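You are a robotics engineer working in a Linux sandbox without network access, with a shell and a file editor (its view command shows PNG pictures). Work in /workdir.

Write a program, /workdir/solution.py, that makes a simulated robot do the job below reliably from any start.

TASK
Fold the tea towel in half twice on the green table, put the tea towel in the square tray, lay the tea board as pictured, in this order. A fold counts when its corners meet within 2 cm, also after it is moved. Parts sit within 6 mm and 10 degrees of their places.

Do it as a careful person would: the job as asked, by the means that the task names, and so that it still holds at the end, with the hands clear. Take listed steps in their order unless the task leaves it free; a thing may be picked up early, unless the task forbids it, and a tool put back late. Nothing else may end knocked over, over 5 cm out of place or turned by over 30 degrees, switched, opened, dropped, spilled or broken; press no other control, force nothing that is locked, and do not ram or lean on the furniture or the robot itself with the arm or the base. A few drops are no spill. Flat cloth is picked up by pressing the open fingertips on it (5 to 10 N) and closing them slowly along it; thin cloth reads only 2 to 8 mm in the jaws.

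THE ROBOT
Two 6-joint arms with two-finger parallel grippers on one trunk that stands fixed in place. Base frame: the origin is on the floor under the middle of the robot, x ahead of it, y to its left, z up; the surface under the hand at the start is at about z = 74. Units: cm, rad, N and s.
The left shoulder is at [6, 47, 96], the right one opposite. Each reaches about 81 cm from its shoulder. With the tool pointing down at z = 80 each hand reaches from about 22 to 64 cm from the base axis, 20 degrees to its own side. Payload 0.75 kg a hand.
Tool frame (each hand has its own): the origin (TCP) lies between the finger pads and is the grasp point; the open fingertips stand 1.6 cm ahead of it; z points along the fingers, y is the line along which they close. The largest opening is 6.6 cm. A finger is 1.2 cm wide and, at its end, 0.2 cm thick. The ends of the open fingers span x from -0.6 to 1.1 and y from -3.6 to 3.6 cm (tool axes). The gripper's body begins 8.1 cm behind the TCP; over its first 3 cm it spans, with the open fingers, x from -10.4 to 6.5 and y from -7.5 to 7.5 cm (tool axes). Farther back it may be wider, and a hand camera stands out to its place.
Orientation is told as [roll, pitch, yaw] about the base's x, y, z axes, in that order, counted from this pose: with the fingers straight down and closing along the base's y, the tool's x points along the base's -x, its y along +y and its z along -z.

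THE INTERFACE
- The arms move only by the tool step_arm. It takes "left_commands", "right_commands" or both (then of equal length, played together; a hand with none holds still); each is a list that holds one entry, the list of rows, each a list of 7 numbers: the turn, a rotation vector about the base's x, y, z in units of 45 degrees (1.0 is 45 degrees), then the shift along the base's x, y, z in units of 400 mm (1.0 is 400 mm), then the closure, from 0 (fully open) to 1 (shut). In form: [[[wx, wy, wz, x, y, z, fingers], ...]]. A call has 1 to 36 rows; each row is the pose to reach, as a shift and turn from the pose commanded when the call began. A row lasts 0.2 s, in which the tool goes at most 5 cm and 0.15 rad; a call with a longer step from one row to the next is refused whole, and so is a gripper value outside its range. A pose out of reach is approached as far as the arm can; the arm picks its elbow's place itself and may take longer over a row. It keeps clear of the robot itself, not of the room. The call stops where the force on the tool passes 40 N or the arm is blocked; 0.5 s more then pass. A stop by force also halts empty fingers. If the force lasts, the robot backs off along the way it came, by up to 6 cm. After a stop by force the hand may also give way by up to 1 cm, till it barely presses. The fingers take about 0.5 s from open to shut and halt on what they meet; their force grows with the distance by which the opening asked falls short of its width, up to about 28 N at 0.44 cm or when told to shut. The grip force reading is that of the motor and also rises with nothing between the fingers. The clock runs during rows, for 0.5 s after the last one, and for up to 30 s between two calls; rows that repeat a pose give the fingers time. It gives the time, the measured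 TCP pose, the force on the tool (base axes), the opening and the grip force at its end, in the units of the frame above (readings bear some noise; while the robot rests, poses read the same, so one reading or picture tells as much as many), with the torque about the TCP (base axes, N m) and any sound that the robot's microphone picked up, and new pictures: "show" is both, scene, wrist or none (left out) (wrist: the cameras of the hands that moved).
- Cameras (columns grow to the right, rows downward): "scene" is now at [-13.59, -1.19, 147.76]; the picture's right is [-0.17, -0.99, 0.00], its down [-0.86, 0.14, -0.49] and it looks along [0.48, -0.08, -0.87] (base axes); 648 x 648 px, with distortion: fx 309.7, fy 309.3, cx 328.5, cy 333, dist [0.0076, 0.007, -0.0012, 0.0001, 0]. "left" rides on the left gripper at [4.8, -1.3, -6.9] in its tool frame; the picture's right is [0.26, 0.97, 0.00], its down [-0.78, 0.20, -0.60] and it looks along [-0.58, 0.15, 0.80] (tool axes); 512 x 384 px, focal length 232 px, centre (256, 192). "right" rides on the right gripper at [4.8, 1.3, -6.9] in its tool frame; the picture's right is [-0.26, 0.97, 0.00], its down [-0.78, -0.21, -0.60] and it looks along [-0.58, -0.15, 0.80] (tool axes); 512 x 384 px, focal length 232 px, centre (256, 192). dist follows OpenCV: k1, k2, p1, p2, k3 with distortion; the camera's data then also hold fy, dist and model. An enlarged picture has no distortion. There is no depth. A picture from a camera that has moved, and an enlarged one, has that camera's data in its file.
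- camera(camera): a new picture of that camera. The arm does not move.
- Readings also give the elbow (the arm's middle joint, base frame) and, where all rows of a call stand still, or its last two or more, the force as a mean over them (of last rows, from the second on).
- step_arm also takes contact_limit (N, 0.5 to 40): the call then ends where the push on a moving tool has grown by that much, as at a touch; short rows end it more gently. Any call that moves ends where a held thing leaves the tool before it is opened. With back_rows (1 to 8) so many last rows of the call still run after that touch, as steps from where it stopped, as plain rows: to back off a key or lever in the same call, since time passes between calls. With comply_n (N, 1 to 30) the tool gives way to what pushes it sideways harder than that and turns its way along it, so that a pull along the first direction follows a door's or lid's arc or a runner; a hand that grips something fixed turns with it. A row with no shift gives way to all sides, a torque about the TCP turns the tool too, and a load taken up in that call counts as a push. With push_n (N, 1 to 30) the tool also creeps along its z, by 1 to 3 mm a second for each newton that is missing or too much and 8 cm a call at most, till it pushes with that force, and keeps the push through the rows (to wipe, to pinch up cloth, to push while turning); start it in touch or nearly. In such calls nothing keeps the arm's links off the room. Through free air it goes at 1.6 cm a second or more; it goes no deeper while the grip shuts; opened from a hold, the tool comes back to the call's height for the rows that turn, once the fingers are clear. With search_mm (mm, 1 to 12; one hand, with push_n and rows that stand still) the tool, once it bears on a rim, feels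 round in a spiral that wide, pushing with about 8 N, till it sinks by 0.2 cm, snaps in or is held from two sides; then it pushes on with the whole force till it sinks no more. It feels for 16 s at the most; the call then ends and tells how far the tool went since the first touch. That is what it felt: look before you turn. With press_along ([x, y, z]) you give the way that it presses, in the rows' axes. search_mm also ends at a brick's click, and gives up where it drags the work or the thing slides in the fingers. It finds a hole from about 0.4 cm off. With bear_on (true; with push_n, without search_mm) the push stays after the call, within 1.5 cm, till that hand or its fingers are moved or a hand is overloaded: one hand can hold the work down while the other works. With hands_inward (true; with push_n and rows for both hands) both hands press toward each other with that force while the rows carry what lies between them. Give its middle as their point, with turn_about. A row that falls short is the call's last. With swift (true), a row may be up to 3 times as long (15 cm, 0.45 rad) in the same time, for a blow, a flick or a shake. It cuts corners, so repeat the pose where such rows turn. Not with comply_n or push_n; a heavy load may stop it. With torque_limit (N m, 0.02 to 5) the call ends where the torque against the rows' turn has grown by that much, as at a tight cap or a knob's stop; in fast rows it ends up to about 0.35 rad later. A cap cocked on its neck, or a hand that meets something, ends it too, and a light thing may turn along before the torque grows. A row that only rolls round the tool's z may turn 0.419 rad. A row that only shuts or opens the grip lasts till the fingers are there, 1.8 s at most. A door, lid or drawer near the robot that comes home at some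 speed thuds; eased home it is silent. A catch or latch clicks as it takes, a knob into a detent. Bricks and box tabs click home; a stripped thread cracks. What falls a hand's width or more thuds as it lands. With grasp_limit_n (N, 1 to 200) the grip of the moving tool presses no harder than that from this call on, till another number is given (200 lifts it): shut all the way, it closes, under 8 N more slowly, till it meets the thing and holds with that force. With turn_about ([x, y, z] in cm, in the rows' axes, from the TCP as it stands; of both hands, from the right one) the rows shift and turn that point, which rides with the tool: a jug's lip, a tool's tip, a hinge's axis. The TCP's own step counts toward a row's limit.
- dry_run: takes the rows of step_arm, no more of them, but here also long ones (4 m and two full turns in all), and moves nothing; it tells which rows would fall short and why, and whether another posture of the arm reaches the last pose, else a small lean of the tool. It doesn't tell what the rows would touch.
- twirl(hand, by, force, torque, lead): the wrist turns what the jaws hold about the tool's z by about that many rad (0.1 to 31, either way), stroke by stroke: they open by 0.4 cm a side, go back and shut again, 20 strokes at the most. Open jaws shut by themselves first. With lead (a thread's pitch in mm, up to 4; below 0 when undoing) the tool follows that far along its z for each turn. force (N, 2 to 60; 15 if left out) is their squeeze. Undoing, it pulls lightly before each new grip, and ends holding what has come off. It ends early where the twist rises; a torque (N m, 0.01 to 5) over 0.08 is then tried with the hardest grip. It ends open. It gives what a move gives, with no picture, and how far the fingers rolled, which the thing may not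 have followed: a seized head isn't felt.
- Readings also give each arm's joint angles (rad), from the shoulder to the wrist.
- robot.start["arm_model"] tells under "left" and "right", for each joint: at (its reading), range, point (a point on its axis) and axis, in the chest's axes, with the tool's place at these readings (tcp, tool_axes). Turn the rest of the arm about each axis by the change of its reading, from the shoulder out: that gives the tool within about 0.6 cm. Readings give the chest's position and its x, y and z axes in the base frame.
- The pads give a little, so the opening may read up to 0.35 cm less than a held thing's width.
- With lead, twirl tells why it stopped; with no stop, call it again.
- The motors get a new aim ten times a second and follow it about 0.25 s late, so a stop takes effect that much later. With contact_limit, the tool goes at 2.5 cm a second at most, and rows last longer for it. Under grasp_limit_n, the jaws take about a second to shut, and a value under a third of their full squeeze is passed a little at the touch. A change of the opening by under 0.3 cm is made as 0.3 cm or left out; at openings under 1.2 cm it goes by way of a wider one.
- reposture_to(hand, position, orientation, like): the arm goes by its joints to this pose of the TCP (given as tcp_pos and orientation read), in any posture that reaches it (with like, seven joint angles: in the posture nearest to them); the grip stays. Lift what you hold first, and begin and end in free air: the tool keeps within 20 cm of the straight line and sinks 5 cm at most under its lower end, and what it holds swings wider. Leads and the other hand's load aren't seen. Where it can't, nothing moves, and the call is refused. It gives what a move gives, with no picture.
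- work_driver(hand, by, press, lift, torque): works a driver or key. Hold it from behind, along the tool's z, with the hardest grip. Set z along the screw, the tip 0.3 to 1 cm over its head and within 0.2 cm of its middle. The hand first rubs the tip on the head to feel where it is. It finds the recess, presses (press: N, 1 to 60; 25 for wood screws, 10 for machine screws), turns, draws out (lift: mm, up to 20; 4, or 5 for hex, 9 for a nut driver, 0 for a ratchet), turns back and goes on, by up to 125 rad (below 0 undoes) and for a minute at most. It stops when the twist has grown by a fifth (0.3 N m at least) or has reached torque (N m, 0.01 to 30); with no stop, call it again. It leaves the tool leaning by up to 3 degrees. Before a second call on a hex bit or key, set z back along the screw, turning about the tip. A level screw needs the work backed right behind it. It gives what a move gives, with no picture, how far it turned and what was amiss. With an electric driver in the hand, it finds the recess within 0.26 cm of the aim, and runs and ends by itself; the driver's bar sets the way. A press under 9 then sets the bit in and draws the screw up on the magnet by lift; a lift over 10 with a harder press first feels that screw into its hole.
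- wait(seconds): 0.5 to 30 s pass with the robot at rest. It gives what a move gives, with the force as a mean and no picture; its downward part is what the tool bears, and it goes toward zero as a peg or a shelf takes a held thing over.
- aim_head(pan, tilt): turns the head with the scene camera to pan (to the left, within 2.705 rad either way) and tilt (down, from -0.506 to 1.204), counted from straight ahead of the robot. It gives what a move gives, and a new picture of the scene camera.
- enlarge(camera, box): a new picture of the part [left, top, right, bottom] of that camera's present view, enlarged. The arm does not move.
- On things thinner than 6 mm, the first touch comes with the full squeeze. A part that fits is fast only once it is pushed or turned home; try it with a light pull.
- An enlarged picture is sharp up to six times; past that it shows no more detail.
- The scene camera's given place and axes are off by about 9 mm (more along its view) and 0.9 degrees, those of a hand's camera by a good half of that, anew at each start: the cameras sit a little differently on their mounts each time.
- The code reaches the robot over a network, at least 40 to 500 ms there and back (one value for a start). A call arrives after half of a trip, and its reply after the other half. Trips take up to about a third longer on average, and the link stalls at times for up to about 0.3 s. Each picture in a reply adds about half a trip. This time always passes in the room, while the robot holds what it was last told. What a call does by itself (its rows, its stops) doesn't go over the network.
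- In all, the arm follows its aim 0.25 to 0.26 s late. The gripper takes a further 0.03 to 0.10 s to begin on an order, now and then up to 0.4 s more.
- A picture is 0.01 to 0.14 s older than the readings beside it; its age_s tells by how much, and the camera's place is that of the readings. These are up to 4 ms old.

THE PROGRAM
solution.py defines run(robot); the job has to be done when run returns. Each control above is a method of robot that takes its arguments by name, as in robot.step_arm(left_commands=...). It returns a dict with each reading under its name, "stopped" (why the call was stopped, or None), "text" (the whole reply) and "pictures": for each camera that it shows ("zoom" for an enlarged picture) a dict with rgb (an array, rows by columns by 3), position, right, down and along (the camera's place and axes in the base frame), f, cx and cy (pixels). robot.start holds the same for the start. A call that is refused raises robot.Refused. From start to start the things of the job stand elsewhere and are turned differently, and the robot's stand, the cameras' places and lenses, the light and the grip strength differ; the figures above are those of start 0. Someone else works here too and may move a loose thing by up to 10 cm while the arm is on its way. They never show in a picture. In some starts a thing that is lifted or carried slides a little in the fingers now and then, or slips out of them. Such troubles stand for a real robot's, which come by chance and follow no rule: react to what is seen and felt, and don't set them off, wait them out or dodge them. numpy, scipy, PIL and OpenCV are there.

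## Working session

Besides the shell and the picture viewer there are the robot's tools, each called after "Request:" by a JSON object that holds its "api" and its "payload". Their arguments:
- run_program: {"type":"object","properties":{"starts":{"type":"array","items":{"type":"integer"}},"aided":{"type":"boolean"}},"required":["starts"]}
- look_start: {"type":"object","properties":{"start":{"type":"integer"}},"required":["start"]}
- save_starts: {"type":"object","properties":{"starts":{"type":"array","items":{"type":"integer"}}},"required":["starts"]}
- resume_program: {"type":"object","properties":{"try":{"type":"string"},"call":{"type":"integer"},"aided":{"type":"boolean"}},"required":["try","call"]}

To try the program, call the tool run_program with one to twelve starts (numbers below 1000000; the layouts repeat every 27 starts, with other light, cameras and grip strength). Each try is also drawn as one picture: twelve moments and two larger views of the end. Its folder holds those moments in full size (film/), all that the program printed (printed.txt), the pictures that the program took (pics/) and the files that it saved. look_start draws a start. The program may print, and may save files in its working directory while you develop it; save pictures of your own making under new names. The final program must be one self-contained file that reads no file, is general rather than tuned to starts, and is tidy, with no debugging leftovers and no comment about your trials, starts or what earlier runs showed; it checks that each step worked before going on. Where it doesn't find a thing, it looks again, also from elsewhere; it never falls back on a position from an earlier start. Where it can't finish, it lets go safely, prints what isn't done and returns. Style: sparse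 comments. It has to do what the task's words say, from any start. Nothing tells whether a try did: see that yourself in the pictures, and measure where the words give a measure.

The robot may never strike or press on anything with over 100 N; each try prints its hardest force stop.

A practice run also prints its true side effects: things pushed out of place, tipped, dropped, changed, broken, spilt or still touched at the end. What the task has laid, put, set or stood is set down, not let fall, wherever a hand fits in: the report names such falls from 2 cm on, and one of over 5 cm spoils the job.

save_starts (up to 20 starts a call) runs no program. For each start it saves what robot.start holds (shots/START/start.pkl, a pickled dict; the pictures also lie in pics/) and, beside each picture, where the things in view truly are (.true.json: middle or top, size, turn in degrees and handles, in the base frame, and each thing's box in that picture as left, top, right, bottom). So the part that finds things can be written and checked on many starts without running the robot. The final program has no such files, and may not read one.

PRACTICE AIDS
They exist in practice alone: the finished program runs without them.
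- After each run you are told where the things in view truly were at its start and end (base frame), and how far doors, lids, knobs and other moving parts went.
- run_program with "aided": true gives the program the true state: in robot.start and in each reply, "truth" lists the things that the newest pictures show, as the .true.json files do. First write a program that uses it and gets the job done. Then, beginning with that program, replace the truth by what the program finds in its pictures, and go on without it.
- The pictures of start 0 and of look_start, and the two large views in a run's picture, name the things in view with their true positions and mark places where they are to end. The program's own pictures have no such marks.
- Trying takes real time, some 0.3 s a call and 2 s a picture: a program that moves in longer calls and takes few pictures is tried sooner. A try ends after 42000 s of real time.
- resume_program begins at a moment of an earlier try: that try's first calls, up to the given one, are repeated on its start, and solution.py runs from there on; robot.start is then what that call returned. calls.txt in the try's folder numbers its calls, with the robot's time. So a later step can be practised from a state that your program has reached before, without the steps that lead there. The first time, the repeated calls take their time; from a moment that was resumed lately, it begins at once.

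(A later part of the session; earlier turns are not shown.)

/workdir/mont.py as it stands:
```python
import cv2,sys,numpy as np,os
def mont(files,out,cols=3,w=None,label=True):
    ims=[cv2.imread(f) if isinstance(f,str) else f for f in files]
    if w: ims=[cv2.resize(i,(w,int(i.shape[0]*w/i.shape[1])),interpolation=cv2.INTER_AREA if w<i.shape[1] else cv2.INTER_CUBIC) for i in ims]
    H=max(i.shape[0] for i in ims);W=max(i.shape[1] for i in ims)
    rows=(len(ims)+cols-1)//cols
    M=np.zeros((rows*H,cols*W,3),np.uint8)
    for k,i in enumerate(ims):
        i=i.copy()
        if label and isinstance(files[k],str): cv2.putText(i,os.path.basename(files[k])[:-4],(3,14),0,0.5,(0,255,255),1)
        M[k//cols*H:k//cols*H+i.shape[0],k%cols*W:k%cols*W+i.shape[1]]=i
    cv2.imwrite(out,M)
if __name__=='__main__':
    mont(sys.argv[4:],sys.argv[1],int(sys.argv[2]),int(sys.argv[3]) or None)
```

View /workdir/pics/a.png

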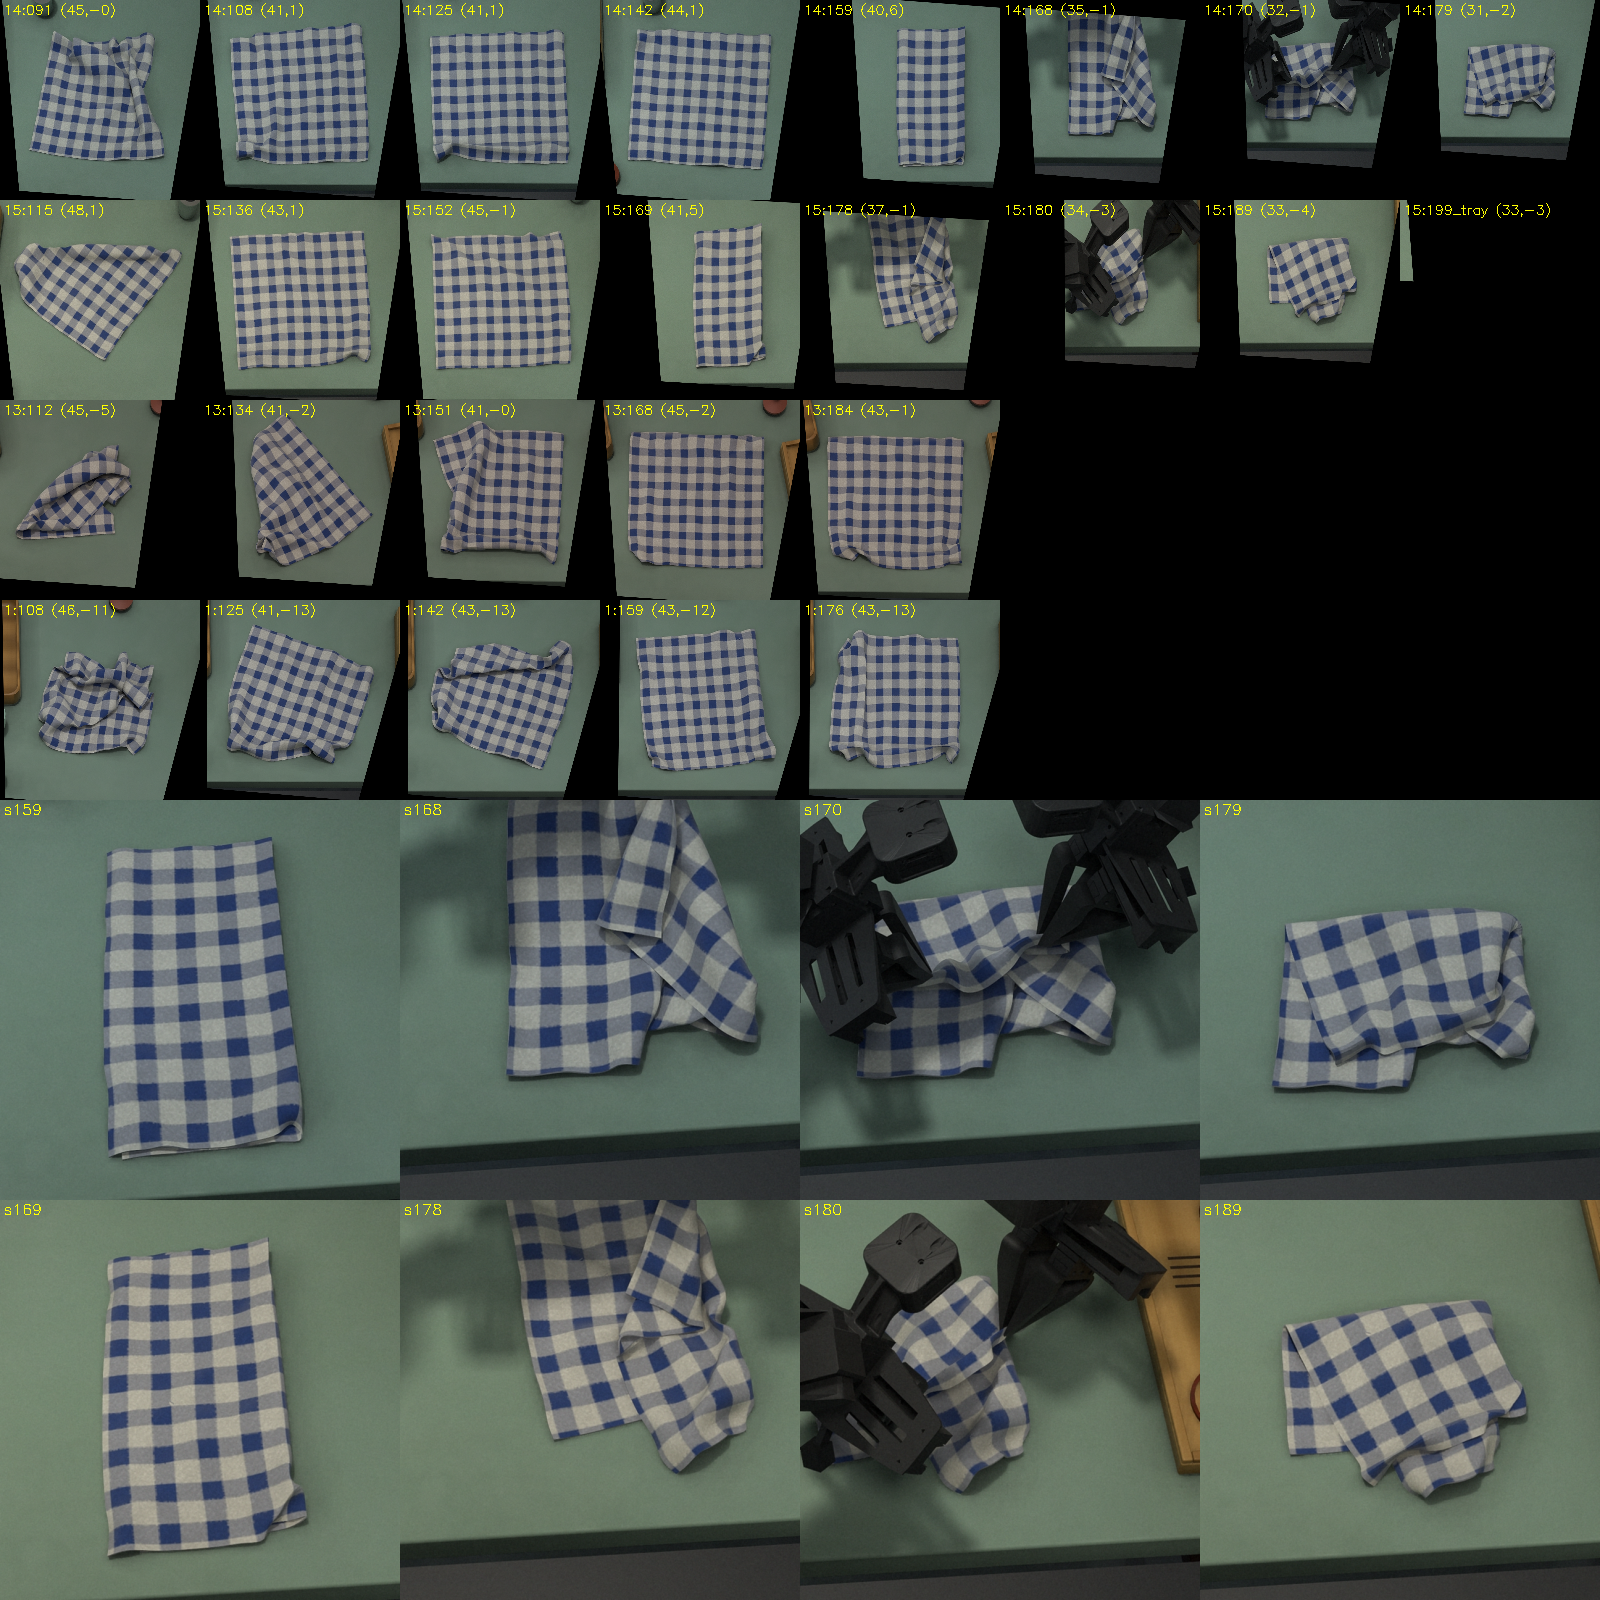

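```bash
cd /workdir; python3 mont.py pics/a.png 3 530 runs/026_start12/s{074,090,107,128,144}.png runs/026_start20/s168.png runs/026_start22/s143.png runs/026_start13/s168.png runs/026_start15/s136.png; grep -h SNAP runs/026_start12/log.txt | cut -c1-150
```

```text
#57 t=77.0 rt=187 SNAP [[40.5, 2.6, 0.1], [49.7, -6.8, 0.1], [60.5, -13.5, 0.1], [58.8, 7.6, 0.1]] top 79.7
#74 t=116.2 rt=415 SNAP [[31.9, 14.9, 0.1], [30.8, -13.7, 0.1], [58.9, -13.4, 0.1], [59.1, 11.2, 0.1]] top 75.9
#90 t=145.0 rt=541 SNAP [[30.5, 15.4, 1.5], [29.0, -12.1, 0.1], [57.5, -12.4, 0.1], [57.1, 14.7, 0.1]] top 76.2
#107 t=181.3 rt=709 SNAP [[26.8, 13.7, 0.9], [27.9, -13.3, 0.6], [55.9, -12.3, 0.2], [49.1, 14.0, 0.1]] top 75.8
#128 t=226.0 rt=916 SNAP [[29.5, -13.8, 0.4], [57.0, -12.8, 0.2], [55.0, 15.5, 0.3], [29.1, 10.1, 0.1]] top 76.3
#144 t=263.5 rt=1123 SNAP [[32.3, -15.2, 0.6], [60.2, -13.7, 0.3], [58.3, 13.5, 1.2], [32.7, 10.0, 0.1]] top 76.3
```

View /workdir/pics/a.png

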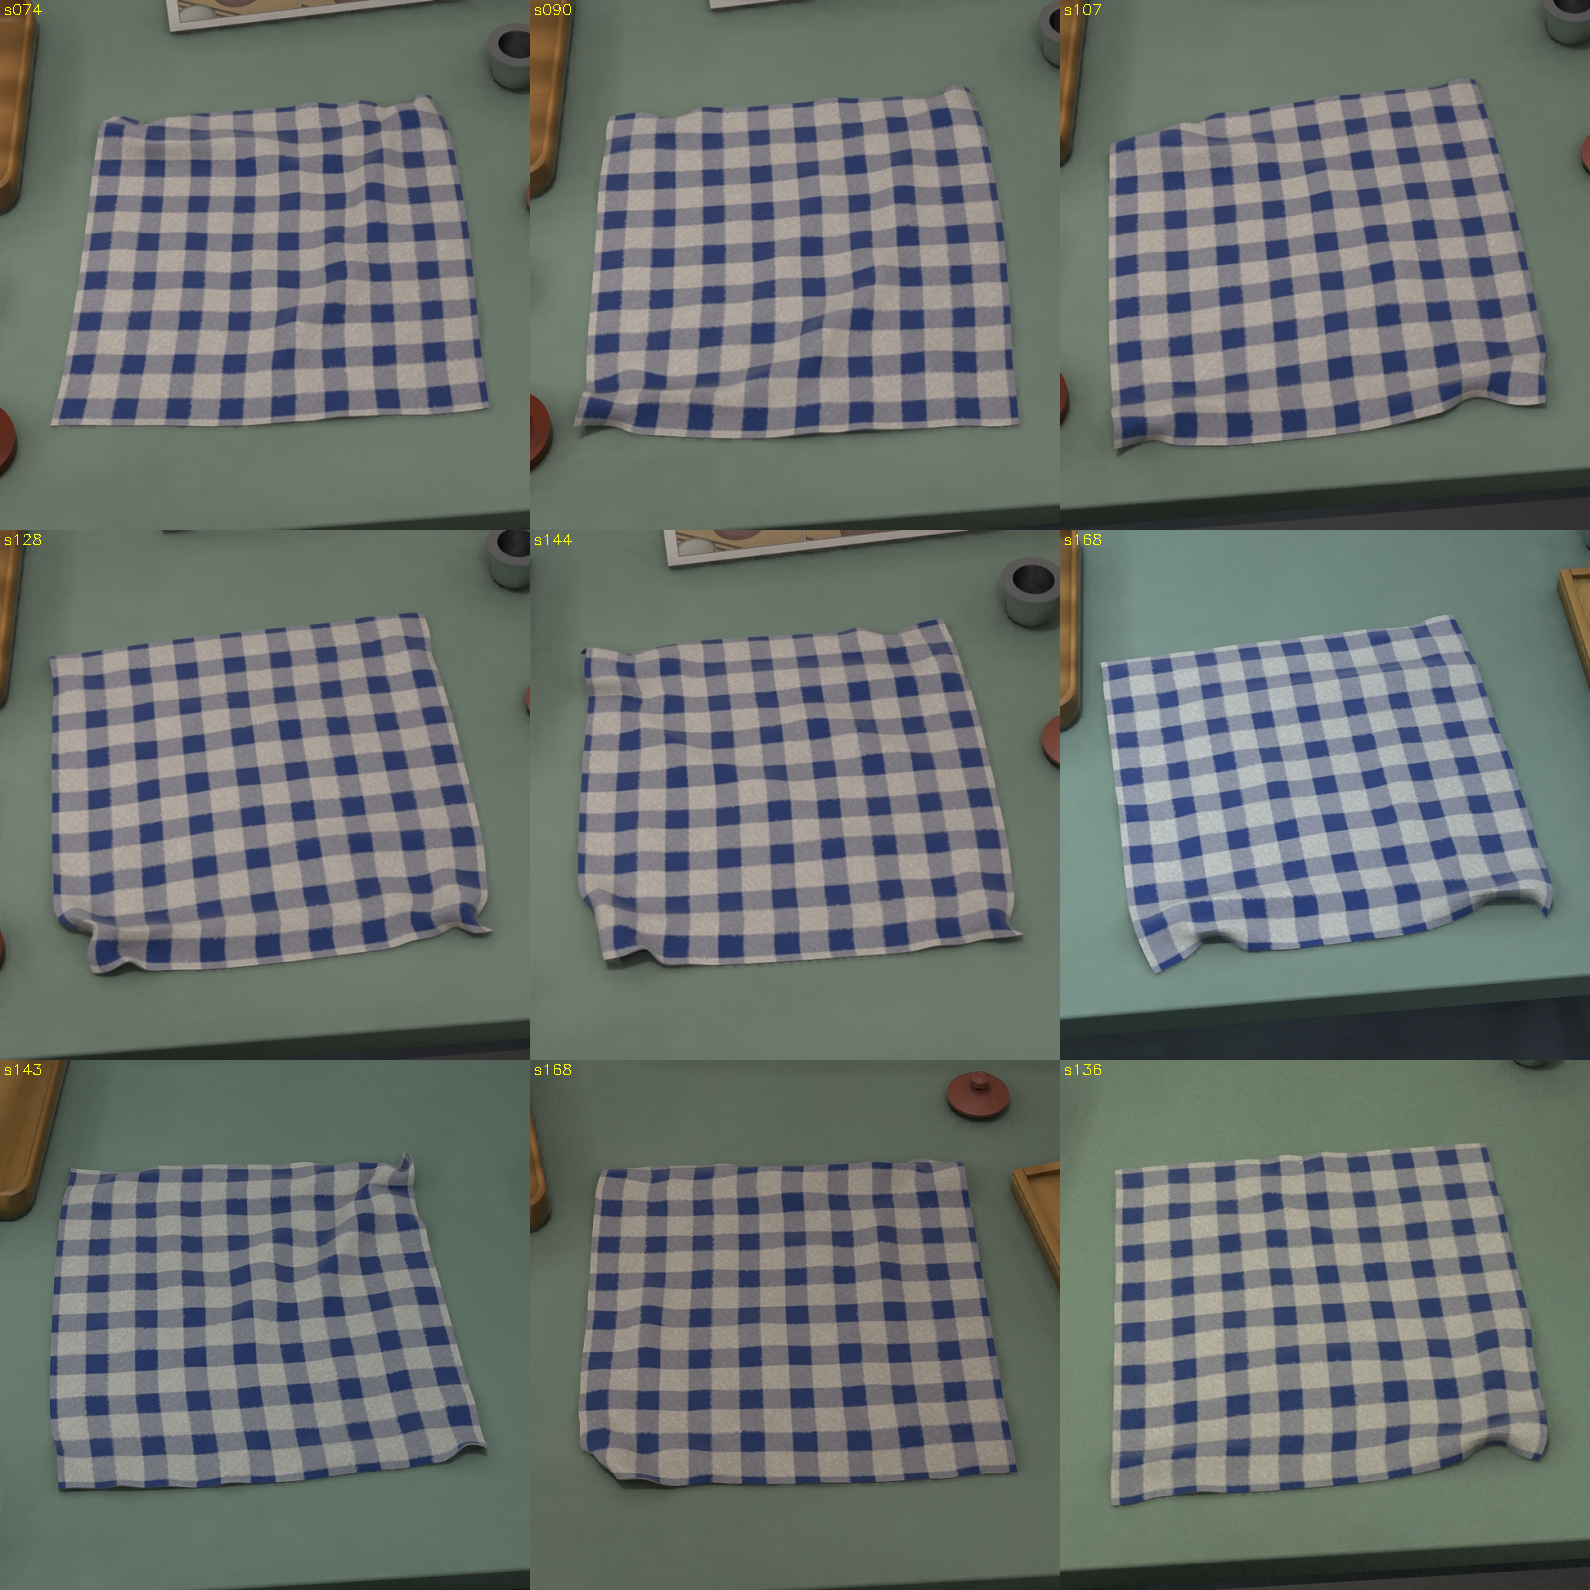

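```bash
cd /workdir; ls; wc -l src/* exp/*; cat build.sh
```

```text
L.py
build.sh
calfit.py
calmod.py
calmod2.py
calplan.py
calrep.py
col.py
cv.py
data
det.py
exp
fake.py
ff.py
fr.py
fz.py
kin.py
kinfit.py
last.sh
lg.sh
mont.py
obs.pkl
off.py
pics
plans.py
potp.py
prof.py
runs
sc.py
seq.py
shots
show_truth.py
sight.pkl
slots
solution.py
src
start0
t.py
tp.py
tp2.py
vis.py
zz.py
   461 src/a_core.py
   195 src/b_board.py
   129 src/c_things.py
   167 src/d_scene.py
   133 src/e_porter.py
   263 src/f_hands.py
   144 src/g_cloth.py
   421 src/h_folder.py
   103 exp/dev.py
    15 exp/e1.py
     4 exp/e10.py
     6 exp/e11.py
     7 exp/e12.py
    18 exp/e13.py
    22 exp/e2.py
    10 exp/e3.py
    25 exp/e4.py
     6 exp/e5.py
    24 exp/e6.py
    22 exp/e7.py
    16 exp/e8.py
    17 exp/e9.py
    67 exp/lib0.py
    96 exp/t2.py
    25 exp/t3.py
    86 exp/tl.py
  2482 total
#!/bin/bash
# build.sh            -> final; build.sh exp/eN.py -> with dev hooks
cd /workdir
if [ -z "$1" ]; then cat src/*.py > solution.py; else cat src/*.py exp/dev.py "$@" > solution.py; fi
python3 -c "import ast;ast.parse(open('solution.py').read())"
```

```bash
cd /workdir; cat src/a_core.py
```

```text
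"""Fold the tea towel twice, put it in the tray, then lay the tea board. Units: cm, rad, N."""
from dataclasses import dataclass
from functools import cache, cached_property
from itertools import islice

import cv2
import numpy as np
from scipy import ndimage
from scipy.optimize import least_squares
from scipy.sparse import coo_matrix
from scipy.sparse.csgraph import dijkstra
from scipy.spatial.distance import cdist
from scipy.spatial.transform import Rotation

TABLE = 74.0
HANDS = ("left", "right")
SHOULDER = {"left": np.array([6.0, 47.0, 96.0]), "right": np.array([6.0, -47.0, 96.0])}
UPPER_ARM, FOREARM, HAND_LENGTH = 30.585, 30.0, 20.0
TIP = 1.6
JAW = 6.6
UP = np.array([0.0, 0.0, 1.0])
FINGERS_DOWN = np.diag([-1.0, 1.0, -1.0])
FLANGE = np.array([[0.0, 0.0, 1.0], [0.0, 1.0, 0.0], [-1.0, 0.0, 0.0]])
WORK_AREA = (16.0, -70.0), (90.0, 56.0)
PARK = {"left": np.array([30.0, 45.0, 104.0]), "right": np.array([26.0, -52.0, 104.0])}


class Trouble(Exception):
    """A step did not work out."""


# ---------------------------------------------------------------- geometry

def norm(v):
    return np.linalg.norm(v, axis=-1)


def unit(v):
    return v / np.maximum(norm(v), 1e-9)[..., None]


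def wrap(angle):
    return (angle + np.pi) % (2 * np.pi) - np.pi


def heading(angle):
    return np.stack([np.cos(angle), np.sin(angle)], -1)


def angle_of(v):
    return np.arctan2(v[..., 1], v[..., 0])


def at(xy, z):
    xy = np.asarray(xy, float)[..., :2]
    return np.concatenate([xy, np.broadcast_to(z, xy.shape[:-1])[..., None]], -1)


def turn(vector):
    return cv2.Rodrigues(np.array(vector, float))[0]


def turn_vector(matrix):
    return Rotation.from_matrix(matrix).as_rotvec()


def rx(a):
    return turn([a, 0, 0])


def ry(a):
    return turn([0, a, 0])


def rz(a):
    return turn([0, 0, a])


def tool(yaw, lean=0.0, toward=0.0):
    """Tool axes: turned by yaw about the vertical, then the fingers leant toward a heading."""
    return turn([lean * np.sin(toward), -lean * np.cos(toward), 0]) @ rz(yaw) @ FINGERS_DOWN


def bearing(hand, point):
    return angle_of(np.asarray(point)[:2] - SHOULDER[hand][:2])


def lean_and_yaw(hand, position, axes):
    """Split tool axes into a lean vector and a yaw on the branch that the wrist can roll to."""
    side = np.cross(-UP, axes[:, 2])
    lean = unit(side) * np.arctan2(norm(side), -axes[2, 2])
    yaw = angle_of((turn(-lean) @ axes @ FINGERS_DOWN)[:, 0])
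    waist = bearing(hand, position - HAND_LENGTH * axes[:, 2])
    return np.append(lean[:2], waist + wrap(yaw - waist))


def forward(hand, q):
    waist = rz(q[0])
    forearm = waist @ ry(q[1] + q[2] - np.pi / 2)
    wrist = SHOULDER[hand] + UPPER_ARM * (waist @ ry(q[1]))[:, 2] + FOREARM * forearm[:, 0]
    axes = forearm @ rx(q[3]) @ ry(q[4]) @ rx(q[5]) @ FLANGE
    return wrist + HAND_LENGTH * axes[:, 2], axes


def inverse(hand, position, axes):
    wrist = position - HAND_LENGTH * axes[:, 2] - SHOULDER[hand]
    waist = angle_of(wrist)
    cosine = (wrist @ wrist - UPPER_ARM ** 2 - FOREARM ** 2) / (2 * UPPER_ARM * FOREARM)
    elbow = np.arccos(np.clip(cosine, -1, 1))
    shoulder = (np.arctan2(norm(wrist[:2]), wrist[2])
                - np.arctan2(FOREARM * np.sin(elbow), UPPER_ARM + FOREARM * np.cos(elbow)))
    m = (rz(waist) @ ry(shoulder + elbow - np.pi / 2)).T @ axes @ FLANGE.T
    return np.array([waist, shoulder, elbow, np.arctan2(m[1, 0], -m[2, 0]),
                     np.arccos(np.clip(m[0, 0], -1, 1)), np.arctan2(m[0, 1], m[0, 2])])


# An arm's errors: six encoder offsets, turn and shift of its camera, shift and tilt of its base, the shoulder's sag.
ARM_SPREAD = np.r_[0.012, 0.008, 0.008, 0.04, 0.03, 0.05, [0.007] * 3, [0.4] * 3, 0.45, 0.25, 0.12, 0.003, 0.003, 0.001]
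ARM_USUAL = np.r_[np.zeros(17), 0.0015]


def joint_errors(q, errors):
    moment = np.sin(q[1]) + 0.7 * np.sin(q[1] + q[2]) + 0.2 * np.sin(q[1] + q[2] + q[4])
    return errors[:6] + [0, errors[17] * moment, 0, 0, 0, 0]


def true_pose(hand, position, axes, errors):
    q = inverse(hand, position, axes)
    position, axes = forward(hand, q + joint_errors(q, errors))
    tilt = turn([errors[15], errors[16], 0])
    return SHOULDER[hand] + errors[12:15] + tilt @ (position - SHOULDER[hand]), tilt @ axes


def nominal_pose(hand, position, axes, errors):
    tilt = turn([errors[15], errors[16], 0]).T
    q = inverse(hand, SHOULDER[hand] + tilt @ (position - SHOULDER[hand] - errors[12:15]), tilt @ axes)
    return forward(hand, q - joint_errors(q, errors))


def friction(q):
    """How far each joint trails its aim while it slides."""
    return np.array([0.0027, 0.0128 + 0.0116 * abs(np.sin(q[1])), 0.008, 0.0015, 0.004, 0.0026])


def sag(q):
    return np.array([0.0, 0.03 * np.sin(q[1]), 0.0, 0.0, 0.0, 0.0])


def within_limits(aims):
    """Split the steps of all hands where one is too long for a row."""
    split = {hand: rows[:1] for hand, rows in aims.items()}
    for k in range(len(next(iter(aims.values()))) - 1):
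        steps = {hand: (rows[k + 1][0] - rows[k][0], turn_vector(rows[k + 1][1] @ rows[k][1].T))
                 for hand, rows in aims.items()}
        count = 1 + int(max(max(norm(shift) / 4.9, norm(spin) / 0.147) for shift, spin in steps.values()))
        for hand, (shift, spin) in steps.items():
            position, axes, _ = aims[hand][k]
            split[hand] += [(position + part * shift, turn(part * spin) @ axes, aims[hand][k + 1][2])
                            for part in np.arange(1, count + 1) / count]
    return split


def strain(hand, position, axes):
    """How near a pose is to the arm's limits: 0 is easy, above 1 is out of reach."""
    q = inverse(hand, position, axes)
    stretch = norm(position - HAND_LENGTH * axes[:, 2] - SHOULDER[hand])
    return max(0.0, (stretch - 55) / 4.3, (21 - stretch) / 4, (q[1] - 1.25) / 0.14, (abs(q[3]) - 1.0) / 0.6,
               (q[4] - 1.8) / 0.27, (0.45 - q[4]) / 0.25, (abs(q[5]) - 2.2) / 0.6)


def lean_to_reach(hand, point, stretch=58.0):
    """The least outward lean that brings the TCP to a point."""
    toward = bearing(hand, point)
    for lean in np.arange(0, 1.3, 0.02):
        if norm(point - HAND_LENGTH * tool(0, lean, toward)[:, 2] - SHOULDER[hand]) < stretch:
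            break
    return lean


def reaching(hand, point, yaw):
    return tool(yaw, lean_to_reach(hand, point), bearing(hand, point))


# ---------------------------------------------------------------- pictures

class View:
    """A picture with its pinhole camera; axes holds right, down and along as columns."""

    def __init__(self, rgb, f, centre, position, axes, green=None):
        self.rgb, self.f, self.centre = rgb, f, np.asarray(centre, float)
        self.position, self.axes, self.green = position, axes, green

    @classmethod
    def of(cls, picture):
        u, _, v = np.linalg.svd(np.stack([picture[k] for k in ("right", "down", "along")], 1))
        return cls(picture["rgb"], picture["f"], [picture["cx"] - 0.5, picture["cy"] - 0.5],
                   np.array(picture["position"], float), u @ v)

    def placed(self, position, axes, green=None):
        return View(self.rgb, self.f, self.centre, position, axes, green)

    def table_colour(self):
        colours = Grid(*WORK_AREA, 0.5).rectify(self, self.rgb, TABLE).reshape(-1, 3).astype(np.float32)
        red, green, blue = colours.T
        return np.median(colours[(2 * green > 1.06 * (red + blue)) & (green > 0.95 * red) & (green > 40)], 0) + 2

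    @cached_property
    def levels(self):
        """Log colours, with the green table at zero."""
        return np.log((cv2.GaussianBlur(self.rgb.astype(np.float32), (0, 0), 1.0) + 2) / self.green)

    @cached_property
    def tones(self):
        light = self.levels[..., 1]
        red, blue = self.levels[..., 0] - light, self.levels[..., 2] - light
        grey = (red > 0.06) & (red < 0.3) & (blue > -0.08) & (blue < 0.3)
        clay = (red > 0.4) & (red + blue > 0.33)
        cloth = (red + blue > 0.12) & (red < 0.26) & (blue > 0.0)
        masks = {"green": np.hypot(red, blue) < 0.085, "clay": clay, "dark clay": clay & (light < -1.45),
                 "wood": (blue < -0.25) & (np.abs(red + blue) < 0.2), "white": grey & (light > -0.45),
                 "steel": grey | ((light < -1.2) & (red < 0.4) & (blue > -0.1)), "cloth": cloth,
                 "blue": cloth & (blue > 0.125), "navy": cloth & (blue > 0.33), "lit": light > -0.4,
                 "seen": self.rgb.max(-1) > 0}
        return {name: mask.astype(np.float32) for name, mask in masks.items()}

    def project(self, points):
        local = (points - self.position) @ self.axes
        return self.centre + self.f * local[..., :2] / np.maximum(local[..., 2:], 0.1)

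    def ray(self, pixels):
        return at((np.asarray(pixels) - self.centre) / self.f, 1.0) @ self.axes.T

    def on_plane(self, pixels, z):
        rays = self.ray(pixels)
        return self.position + rays * ((z - self.position[2]) / np.minimum(rays[..., 2:], -1e-3))

    def pixels_per_cm(self, points):
        return self.f / np.maximum((points - self.position) @ self.axes[:, 2], 0.1)

    def inside(self, pixels, margin=1):
        return np.all((pixels >= margin) & (pixels < np.array(self.rgb.shape[1::-1]) - 1 - margin), -1)


def sample(image, pixels):
    pixels = np.asarray(pixels, np.float32)
    return cv2.remap(image, pixels[..., 0], pixels[..., 1], cv2.INTER_LINEAR)


def disc(radius):
    size = 2 * int(round(radius)) + 1
    return cv2.getStructuringElement(cv2.MORPH_ELLIPSE, (size, size))


def grown(mask, radius):
    return cv2.dilate(np.uint8(mask), disc(radius)) > 0


def shrunk(mask, radius):
    return cv2.erode(np.uint8(mask), disc(radius)) > 0


class Grid:
    """A patch of a level plane as an array: rows along x, columns along y."""

    def __init__(self, low, high, step):
        self.low, self.step = np.asarray(low, float), step
        axes = [np.arange(a, b, step) for a, b in zip(low, high)]
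        self.xy = np.stack(np.meshgrid(*axes, indexing="ij"), -1)
        self.shape = self.xy.shape[:2]

    def rectify(self, view, image, z):
        return sample(image, view.project(at(self.xy, z)))

    def read(self, image, xy):
        index = (np.asarray(xy)[..., :2] - self.low) / self.step
        flat = ndimage.map_coordinates(image, index.reshape(-1, 2).T, order=1)
        return flat.reshape(index.shape[:-1])

    def index(self, xy):
        index = np.round((np.asarray(xy)[..., :2] - self.low) / self.step).astype(int)
        return tuple(np.moveaxis(np.clip(index, 0, np.array(self.shape) - 1), -1, 0))

    def distance_to(self, mask):
        return cv2.distanceTransform(np.uint8(~mask), cv2.DIST_L2, cv2.DIST_MASK_PRECISE).clip(0, 1e3) * self.step

    def outline(self, mask):
        return self.low + self.step * cv2.convexHull(np.argwhere(mask).astype(np.int32))[:, 0]

    def peak(self, image):
        return self.xy[np.unravel_index(np.argmax(image), self.shape)]

    def ring_mean(self, image, inner, outer):
        n = int(outer / self.step) + 1
        radius = np.hypot(*np.mgrid[-n:n + 1, -n:n + 1]) * self.step
        kernel = ((radius >= inner) & (radius <= outer)).astype(np.float32)
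        return cv2.filter2D(image.astype(np.float32), -1, kernel / kernel.sum(), borderType=cv2.BORDER_CONSTANT)


# ---------------------------------------------------------------- the robot

class Rig:
    """The robot in true coordinates: readings and commands pass through the calibration."""

    def __init__(self, robot):
        self.robot, self.reading = robot, robot.start
        self.errors = {hand: ARM_USUAL for hand in HANDS}
        self.head_errors = np.zeros(6)
        self.closure = {hand: 0.0 for hand in HANDS}
        self.aim = {hand: self.joints(hand) - sag(self.joints(hand)) for hand in HANDS}
        self.lens = {name: View.of(picture) for name, picture in robot.start["pictures"].items()}
        self.green = {name: view.table_colour() for name, view in self.lens.items()}
        self.mount = {}
        for hand in HANDS:
            position, axes = self.read_pose(hand)
            self.mount[hand] = (axes.T @ (self.lens[hand].position - position), axes.T @ self.lens[hand].axes)

    def read_pose(self, hand):
        axes = Rotation.from_euler("xyz", self.reading[hand + "_orientation"]).as_matrix() @ FINGERS_DOWN
        return np.array(self.reading[hand + "_tcp_pos"]), axes

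    def pose(self, hand):
        return true_pose(hand, *self.read_pose(hand), self.errors[hand])

    def position(self, hand):
        return self.pose(hand)[0]

    def axes(self, hand):
        return self.pose(hand)[1]

    def opening(self, hand):
        return self.reading[hand + "_opening"]

    def true_camera(self, camera, view, errors=None):
        """Where a camera really is, given the place that came with its picture."""
        if camera == "scene":
            errors = self.head_errors if errors is None else errors
            return view.position + errors[3:], turn(errors[:3]) @ view.axes
        errors = self.errors[camera] if errors is None else errors
        offset, turned = self.mount[camera]
        axes = view.axes @ turned.T
        position, axes = true_pose(camera, view.position - axes @ offset, axes, errors)
        return position + axes @ (offset + errors[9:12]), axes @ turned @ turn(errors[6:9])

    def calibrated(self, camera, view):
        return view.placed(*self.true_camera(camera, view), self.green[camera])

    def camera_now(self, camera):
        lens = self.lens[camera]
        if camera != "scene":
            position, axes = self.read_pose(camera)
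            lens = lens.placed(position + axes @ self.mount[camera][0], axes @ self.mount[camera][1])
        return self.calibrated(camera, lens)

    def aim_head(self, pan, tilt):
        self.reading = self.robot.aim_head(pan=pan, tilt=tilt)
        self.lens["scene"] = View.of(self.reading["pictures"]["scene"])

    def raw_look(self, camera, points, margin=0.0):
        """A picture enlarged on some points, with a margin in cm round them."""
        lens = self.camera_now(camera)
        size = np.array(lens.rgb.shape[1::-1])
        points = np.reshape(points, (-1, 3))
        pixels, pad = lens.project(points), margin * lens.pixels_per_cm(points)[:, None]
        low, high = (pixels - pad).min(0), (pixels + pad).max(0)
        box = size * np.clip(np.max((high - low) / size), 1 / 6, 1)
        if box[0] > 0.9 * size[0] and camera != "scene":
            return View.of(self.robot.camera(camera=camera)["pictures"][camera])
        corner = np.clip((low + high - box) / 2, 0, size - box)
        reply = self.robot.enlarge(camera=camera, box=[int(v) for v in (*corner, *(corner + box))])
        return View.of(reply["pictures"]["zoom"])

    def look(self, camera, points, margin=0.0):
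        return self.calibrated(camera, self.raw_look(camera, points, margin))

    def raw_panorama(self):
        """The whole work area as one sharp picture of the scene camera."""
        tiles = [self.raw_look("scene", at([[21, y + 19], [21, y - 19], [96, y]], TABLE), 2) for y in (-44, -6, 32)]
        f = max(tile.f for tile in tiles)
        lows = [-tile.centre * f / tile.f for tile in tiles]
        highs = [low + np.array(tile.rgb.shape[1::-1]) * f / tile.f for low, tile in zip(lows, tiles)]
        origin = np.min(lows, 0)
        size = tuple((np.max(highs, 0) - origin).astype(int).tolist())
        canvas = np.zeros((size[1], size[0], 3), np.uint8)
        for tile, low in zip(tiles, lows):
            affine = np.c_[np.eye(2) * f / tile.f, low - origin]
            covered = cv2.warpAffine(np.full(tile.rgb.shape[:2], 255, np.uint8), affine, size) == 255
            canvas[covered] = cv2.warpAffine(tile.rgb, affine, size)[covered]
        return View(canvas, f, -origin, tiles[0].position, tiles[0].axes)

    def joints(self, hand):
        return inverse(hand, *self.read_pose(hand))

    def play(self, tracks, **options):
        """Run rows of true (position, axes, closure) for one or both hands; tells why it stopped."""
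        before = {hand: self.joints(hand) for hand in tracks}
        aims, ends = {}, {}
        for hand, rows in tracks.items():
            q = before[hand]
            slack = np.clip(q - sag(q) - self.aim[hand], -friction(q), friction(q))
            aims[hand] = [(*forward(hand, q - slack - sag(q)), self.closure[hand])]
            for position, axes, closure in rows:
                last, q = q, inverse(hand, *nominal_pose(hand, position, axes, self.errors[hand]))
                slack = np.clip(slack - 8 * wrap(q - last), -friction(q), friction(q))
                aims[hand].append((*forward(hand, q - slack - sag(q)), closure))
            ends[hand] = q, slack
        stopped = self.send(within_limits(aims), options)
        for hand in tracks:
            q, (end, slack) = self.joints(hand), ends[hand]
            slid = (np.abs(q - before[hand]) > 0.004) & (np.abs(slack) >= friction(end)) | ("push_n" in options)
            self.aim[hand] = q - sag(q) - np.clip(slack + ~slid * (q - end), -friction(q), friction(q))
        return stopped

    def send(self, aims, options):
        for first in range(0, len(next(iter(aims.values()))) - 1, 36):
            commands = {}
            for hand, rows in aims.items():
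                (position, axes, _), *rows = rows[first:first + 37]
                commands[hand + "_commands"] = [[
                    [*(turn_vector(a @ axes.T) / (np.pi / 4)).tolist(), *((p - position) / 40).tolist(),
                     float(np.clip(closure, 0, 1))] for p, a, closure in rows]]
                self.closure[hand] = rows[-1][2]
            self.reading = self.robot.step_arm(**commands, **options)
            if self.reading["stopped"]:
                return self.reading["stopped"]
        return None

    def move(self, goals, speed=4.2, spin=0.125, rows=1, **options):
        """Go through waypoints (position, axes, opening) in straight lines; None keeps a value."""
        state = {}
        for hand in goals:
            position, axes = self.pose(hand)
            state[hand] = np.r_[position, lean_and_yaw(hand, position, axes), self.closure[hand]]
        tracks = {hand: [] for hand in goals}
        for waypoints in zip(*goals.values()):
            ends = {}
            for hand, (position, axes, opening) in zip(goals, waypoints):
                end = ends[hand] = state[hand].copy()
                if position is not None:
                    end[:3] = position
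                if axes is not None:
                    end[3:6] = lean_and_yaw(hand, end[:3], axes)
                if opening is not None:
                    end[6] = 1 - opening / JAW
            count = int(np.ceil(max(rows, *(max(norm((ends[h] - state[h])[:3]) / speed,
                                                norm((ends[h] - state[h])[3:6]) / spin) for h in goals))))
            for hand in goals:
                for s in np.linspace(state[hand], ends[hand], count + 1)[1:]:
                    tracks[hand].append((s[:3], turn([s[3], s[4], 0]) @ tool(s[5]), s[6]))
            state = ends
        return self.play(tracks, **options)

    def go(self, hand, position=None, axes=None, opening=None, **options):
        return self.move({hand: [(position, axes, opening)]}, **options)

    def park(self, hands=HANDS):
        goals = {}
        for hand in hands:
            position = self.position(hand)
            raised = at(position, max(position[2], 92))
            goals[hand] = [(raised, None, None), (PARK[hand], tool(bearing(hand, PARK[hand])), JAW)]
        self.move(goals)
```

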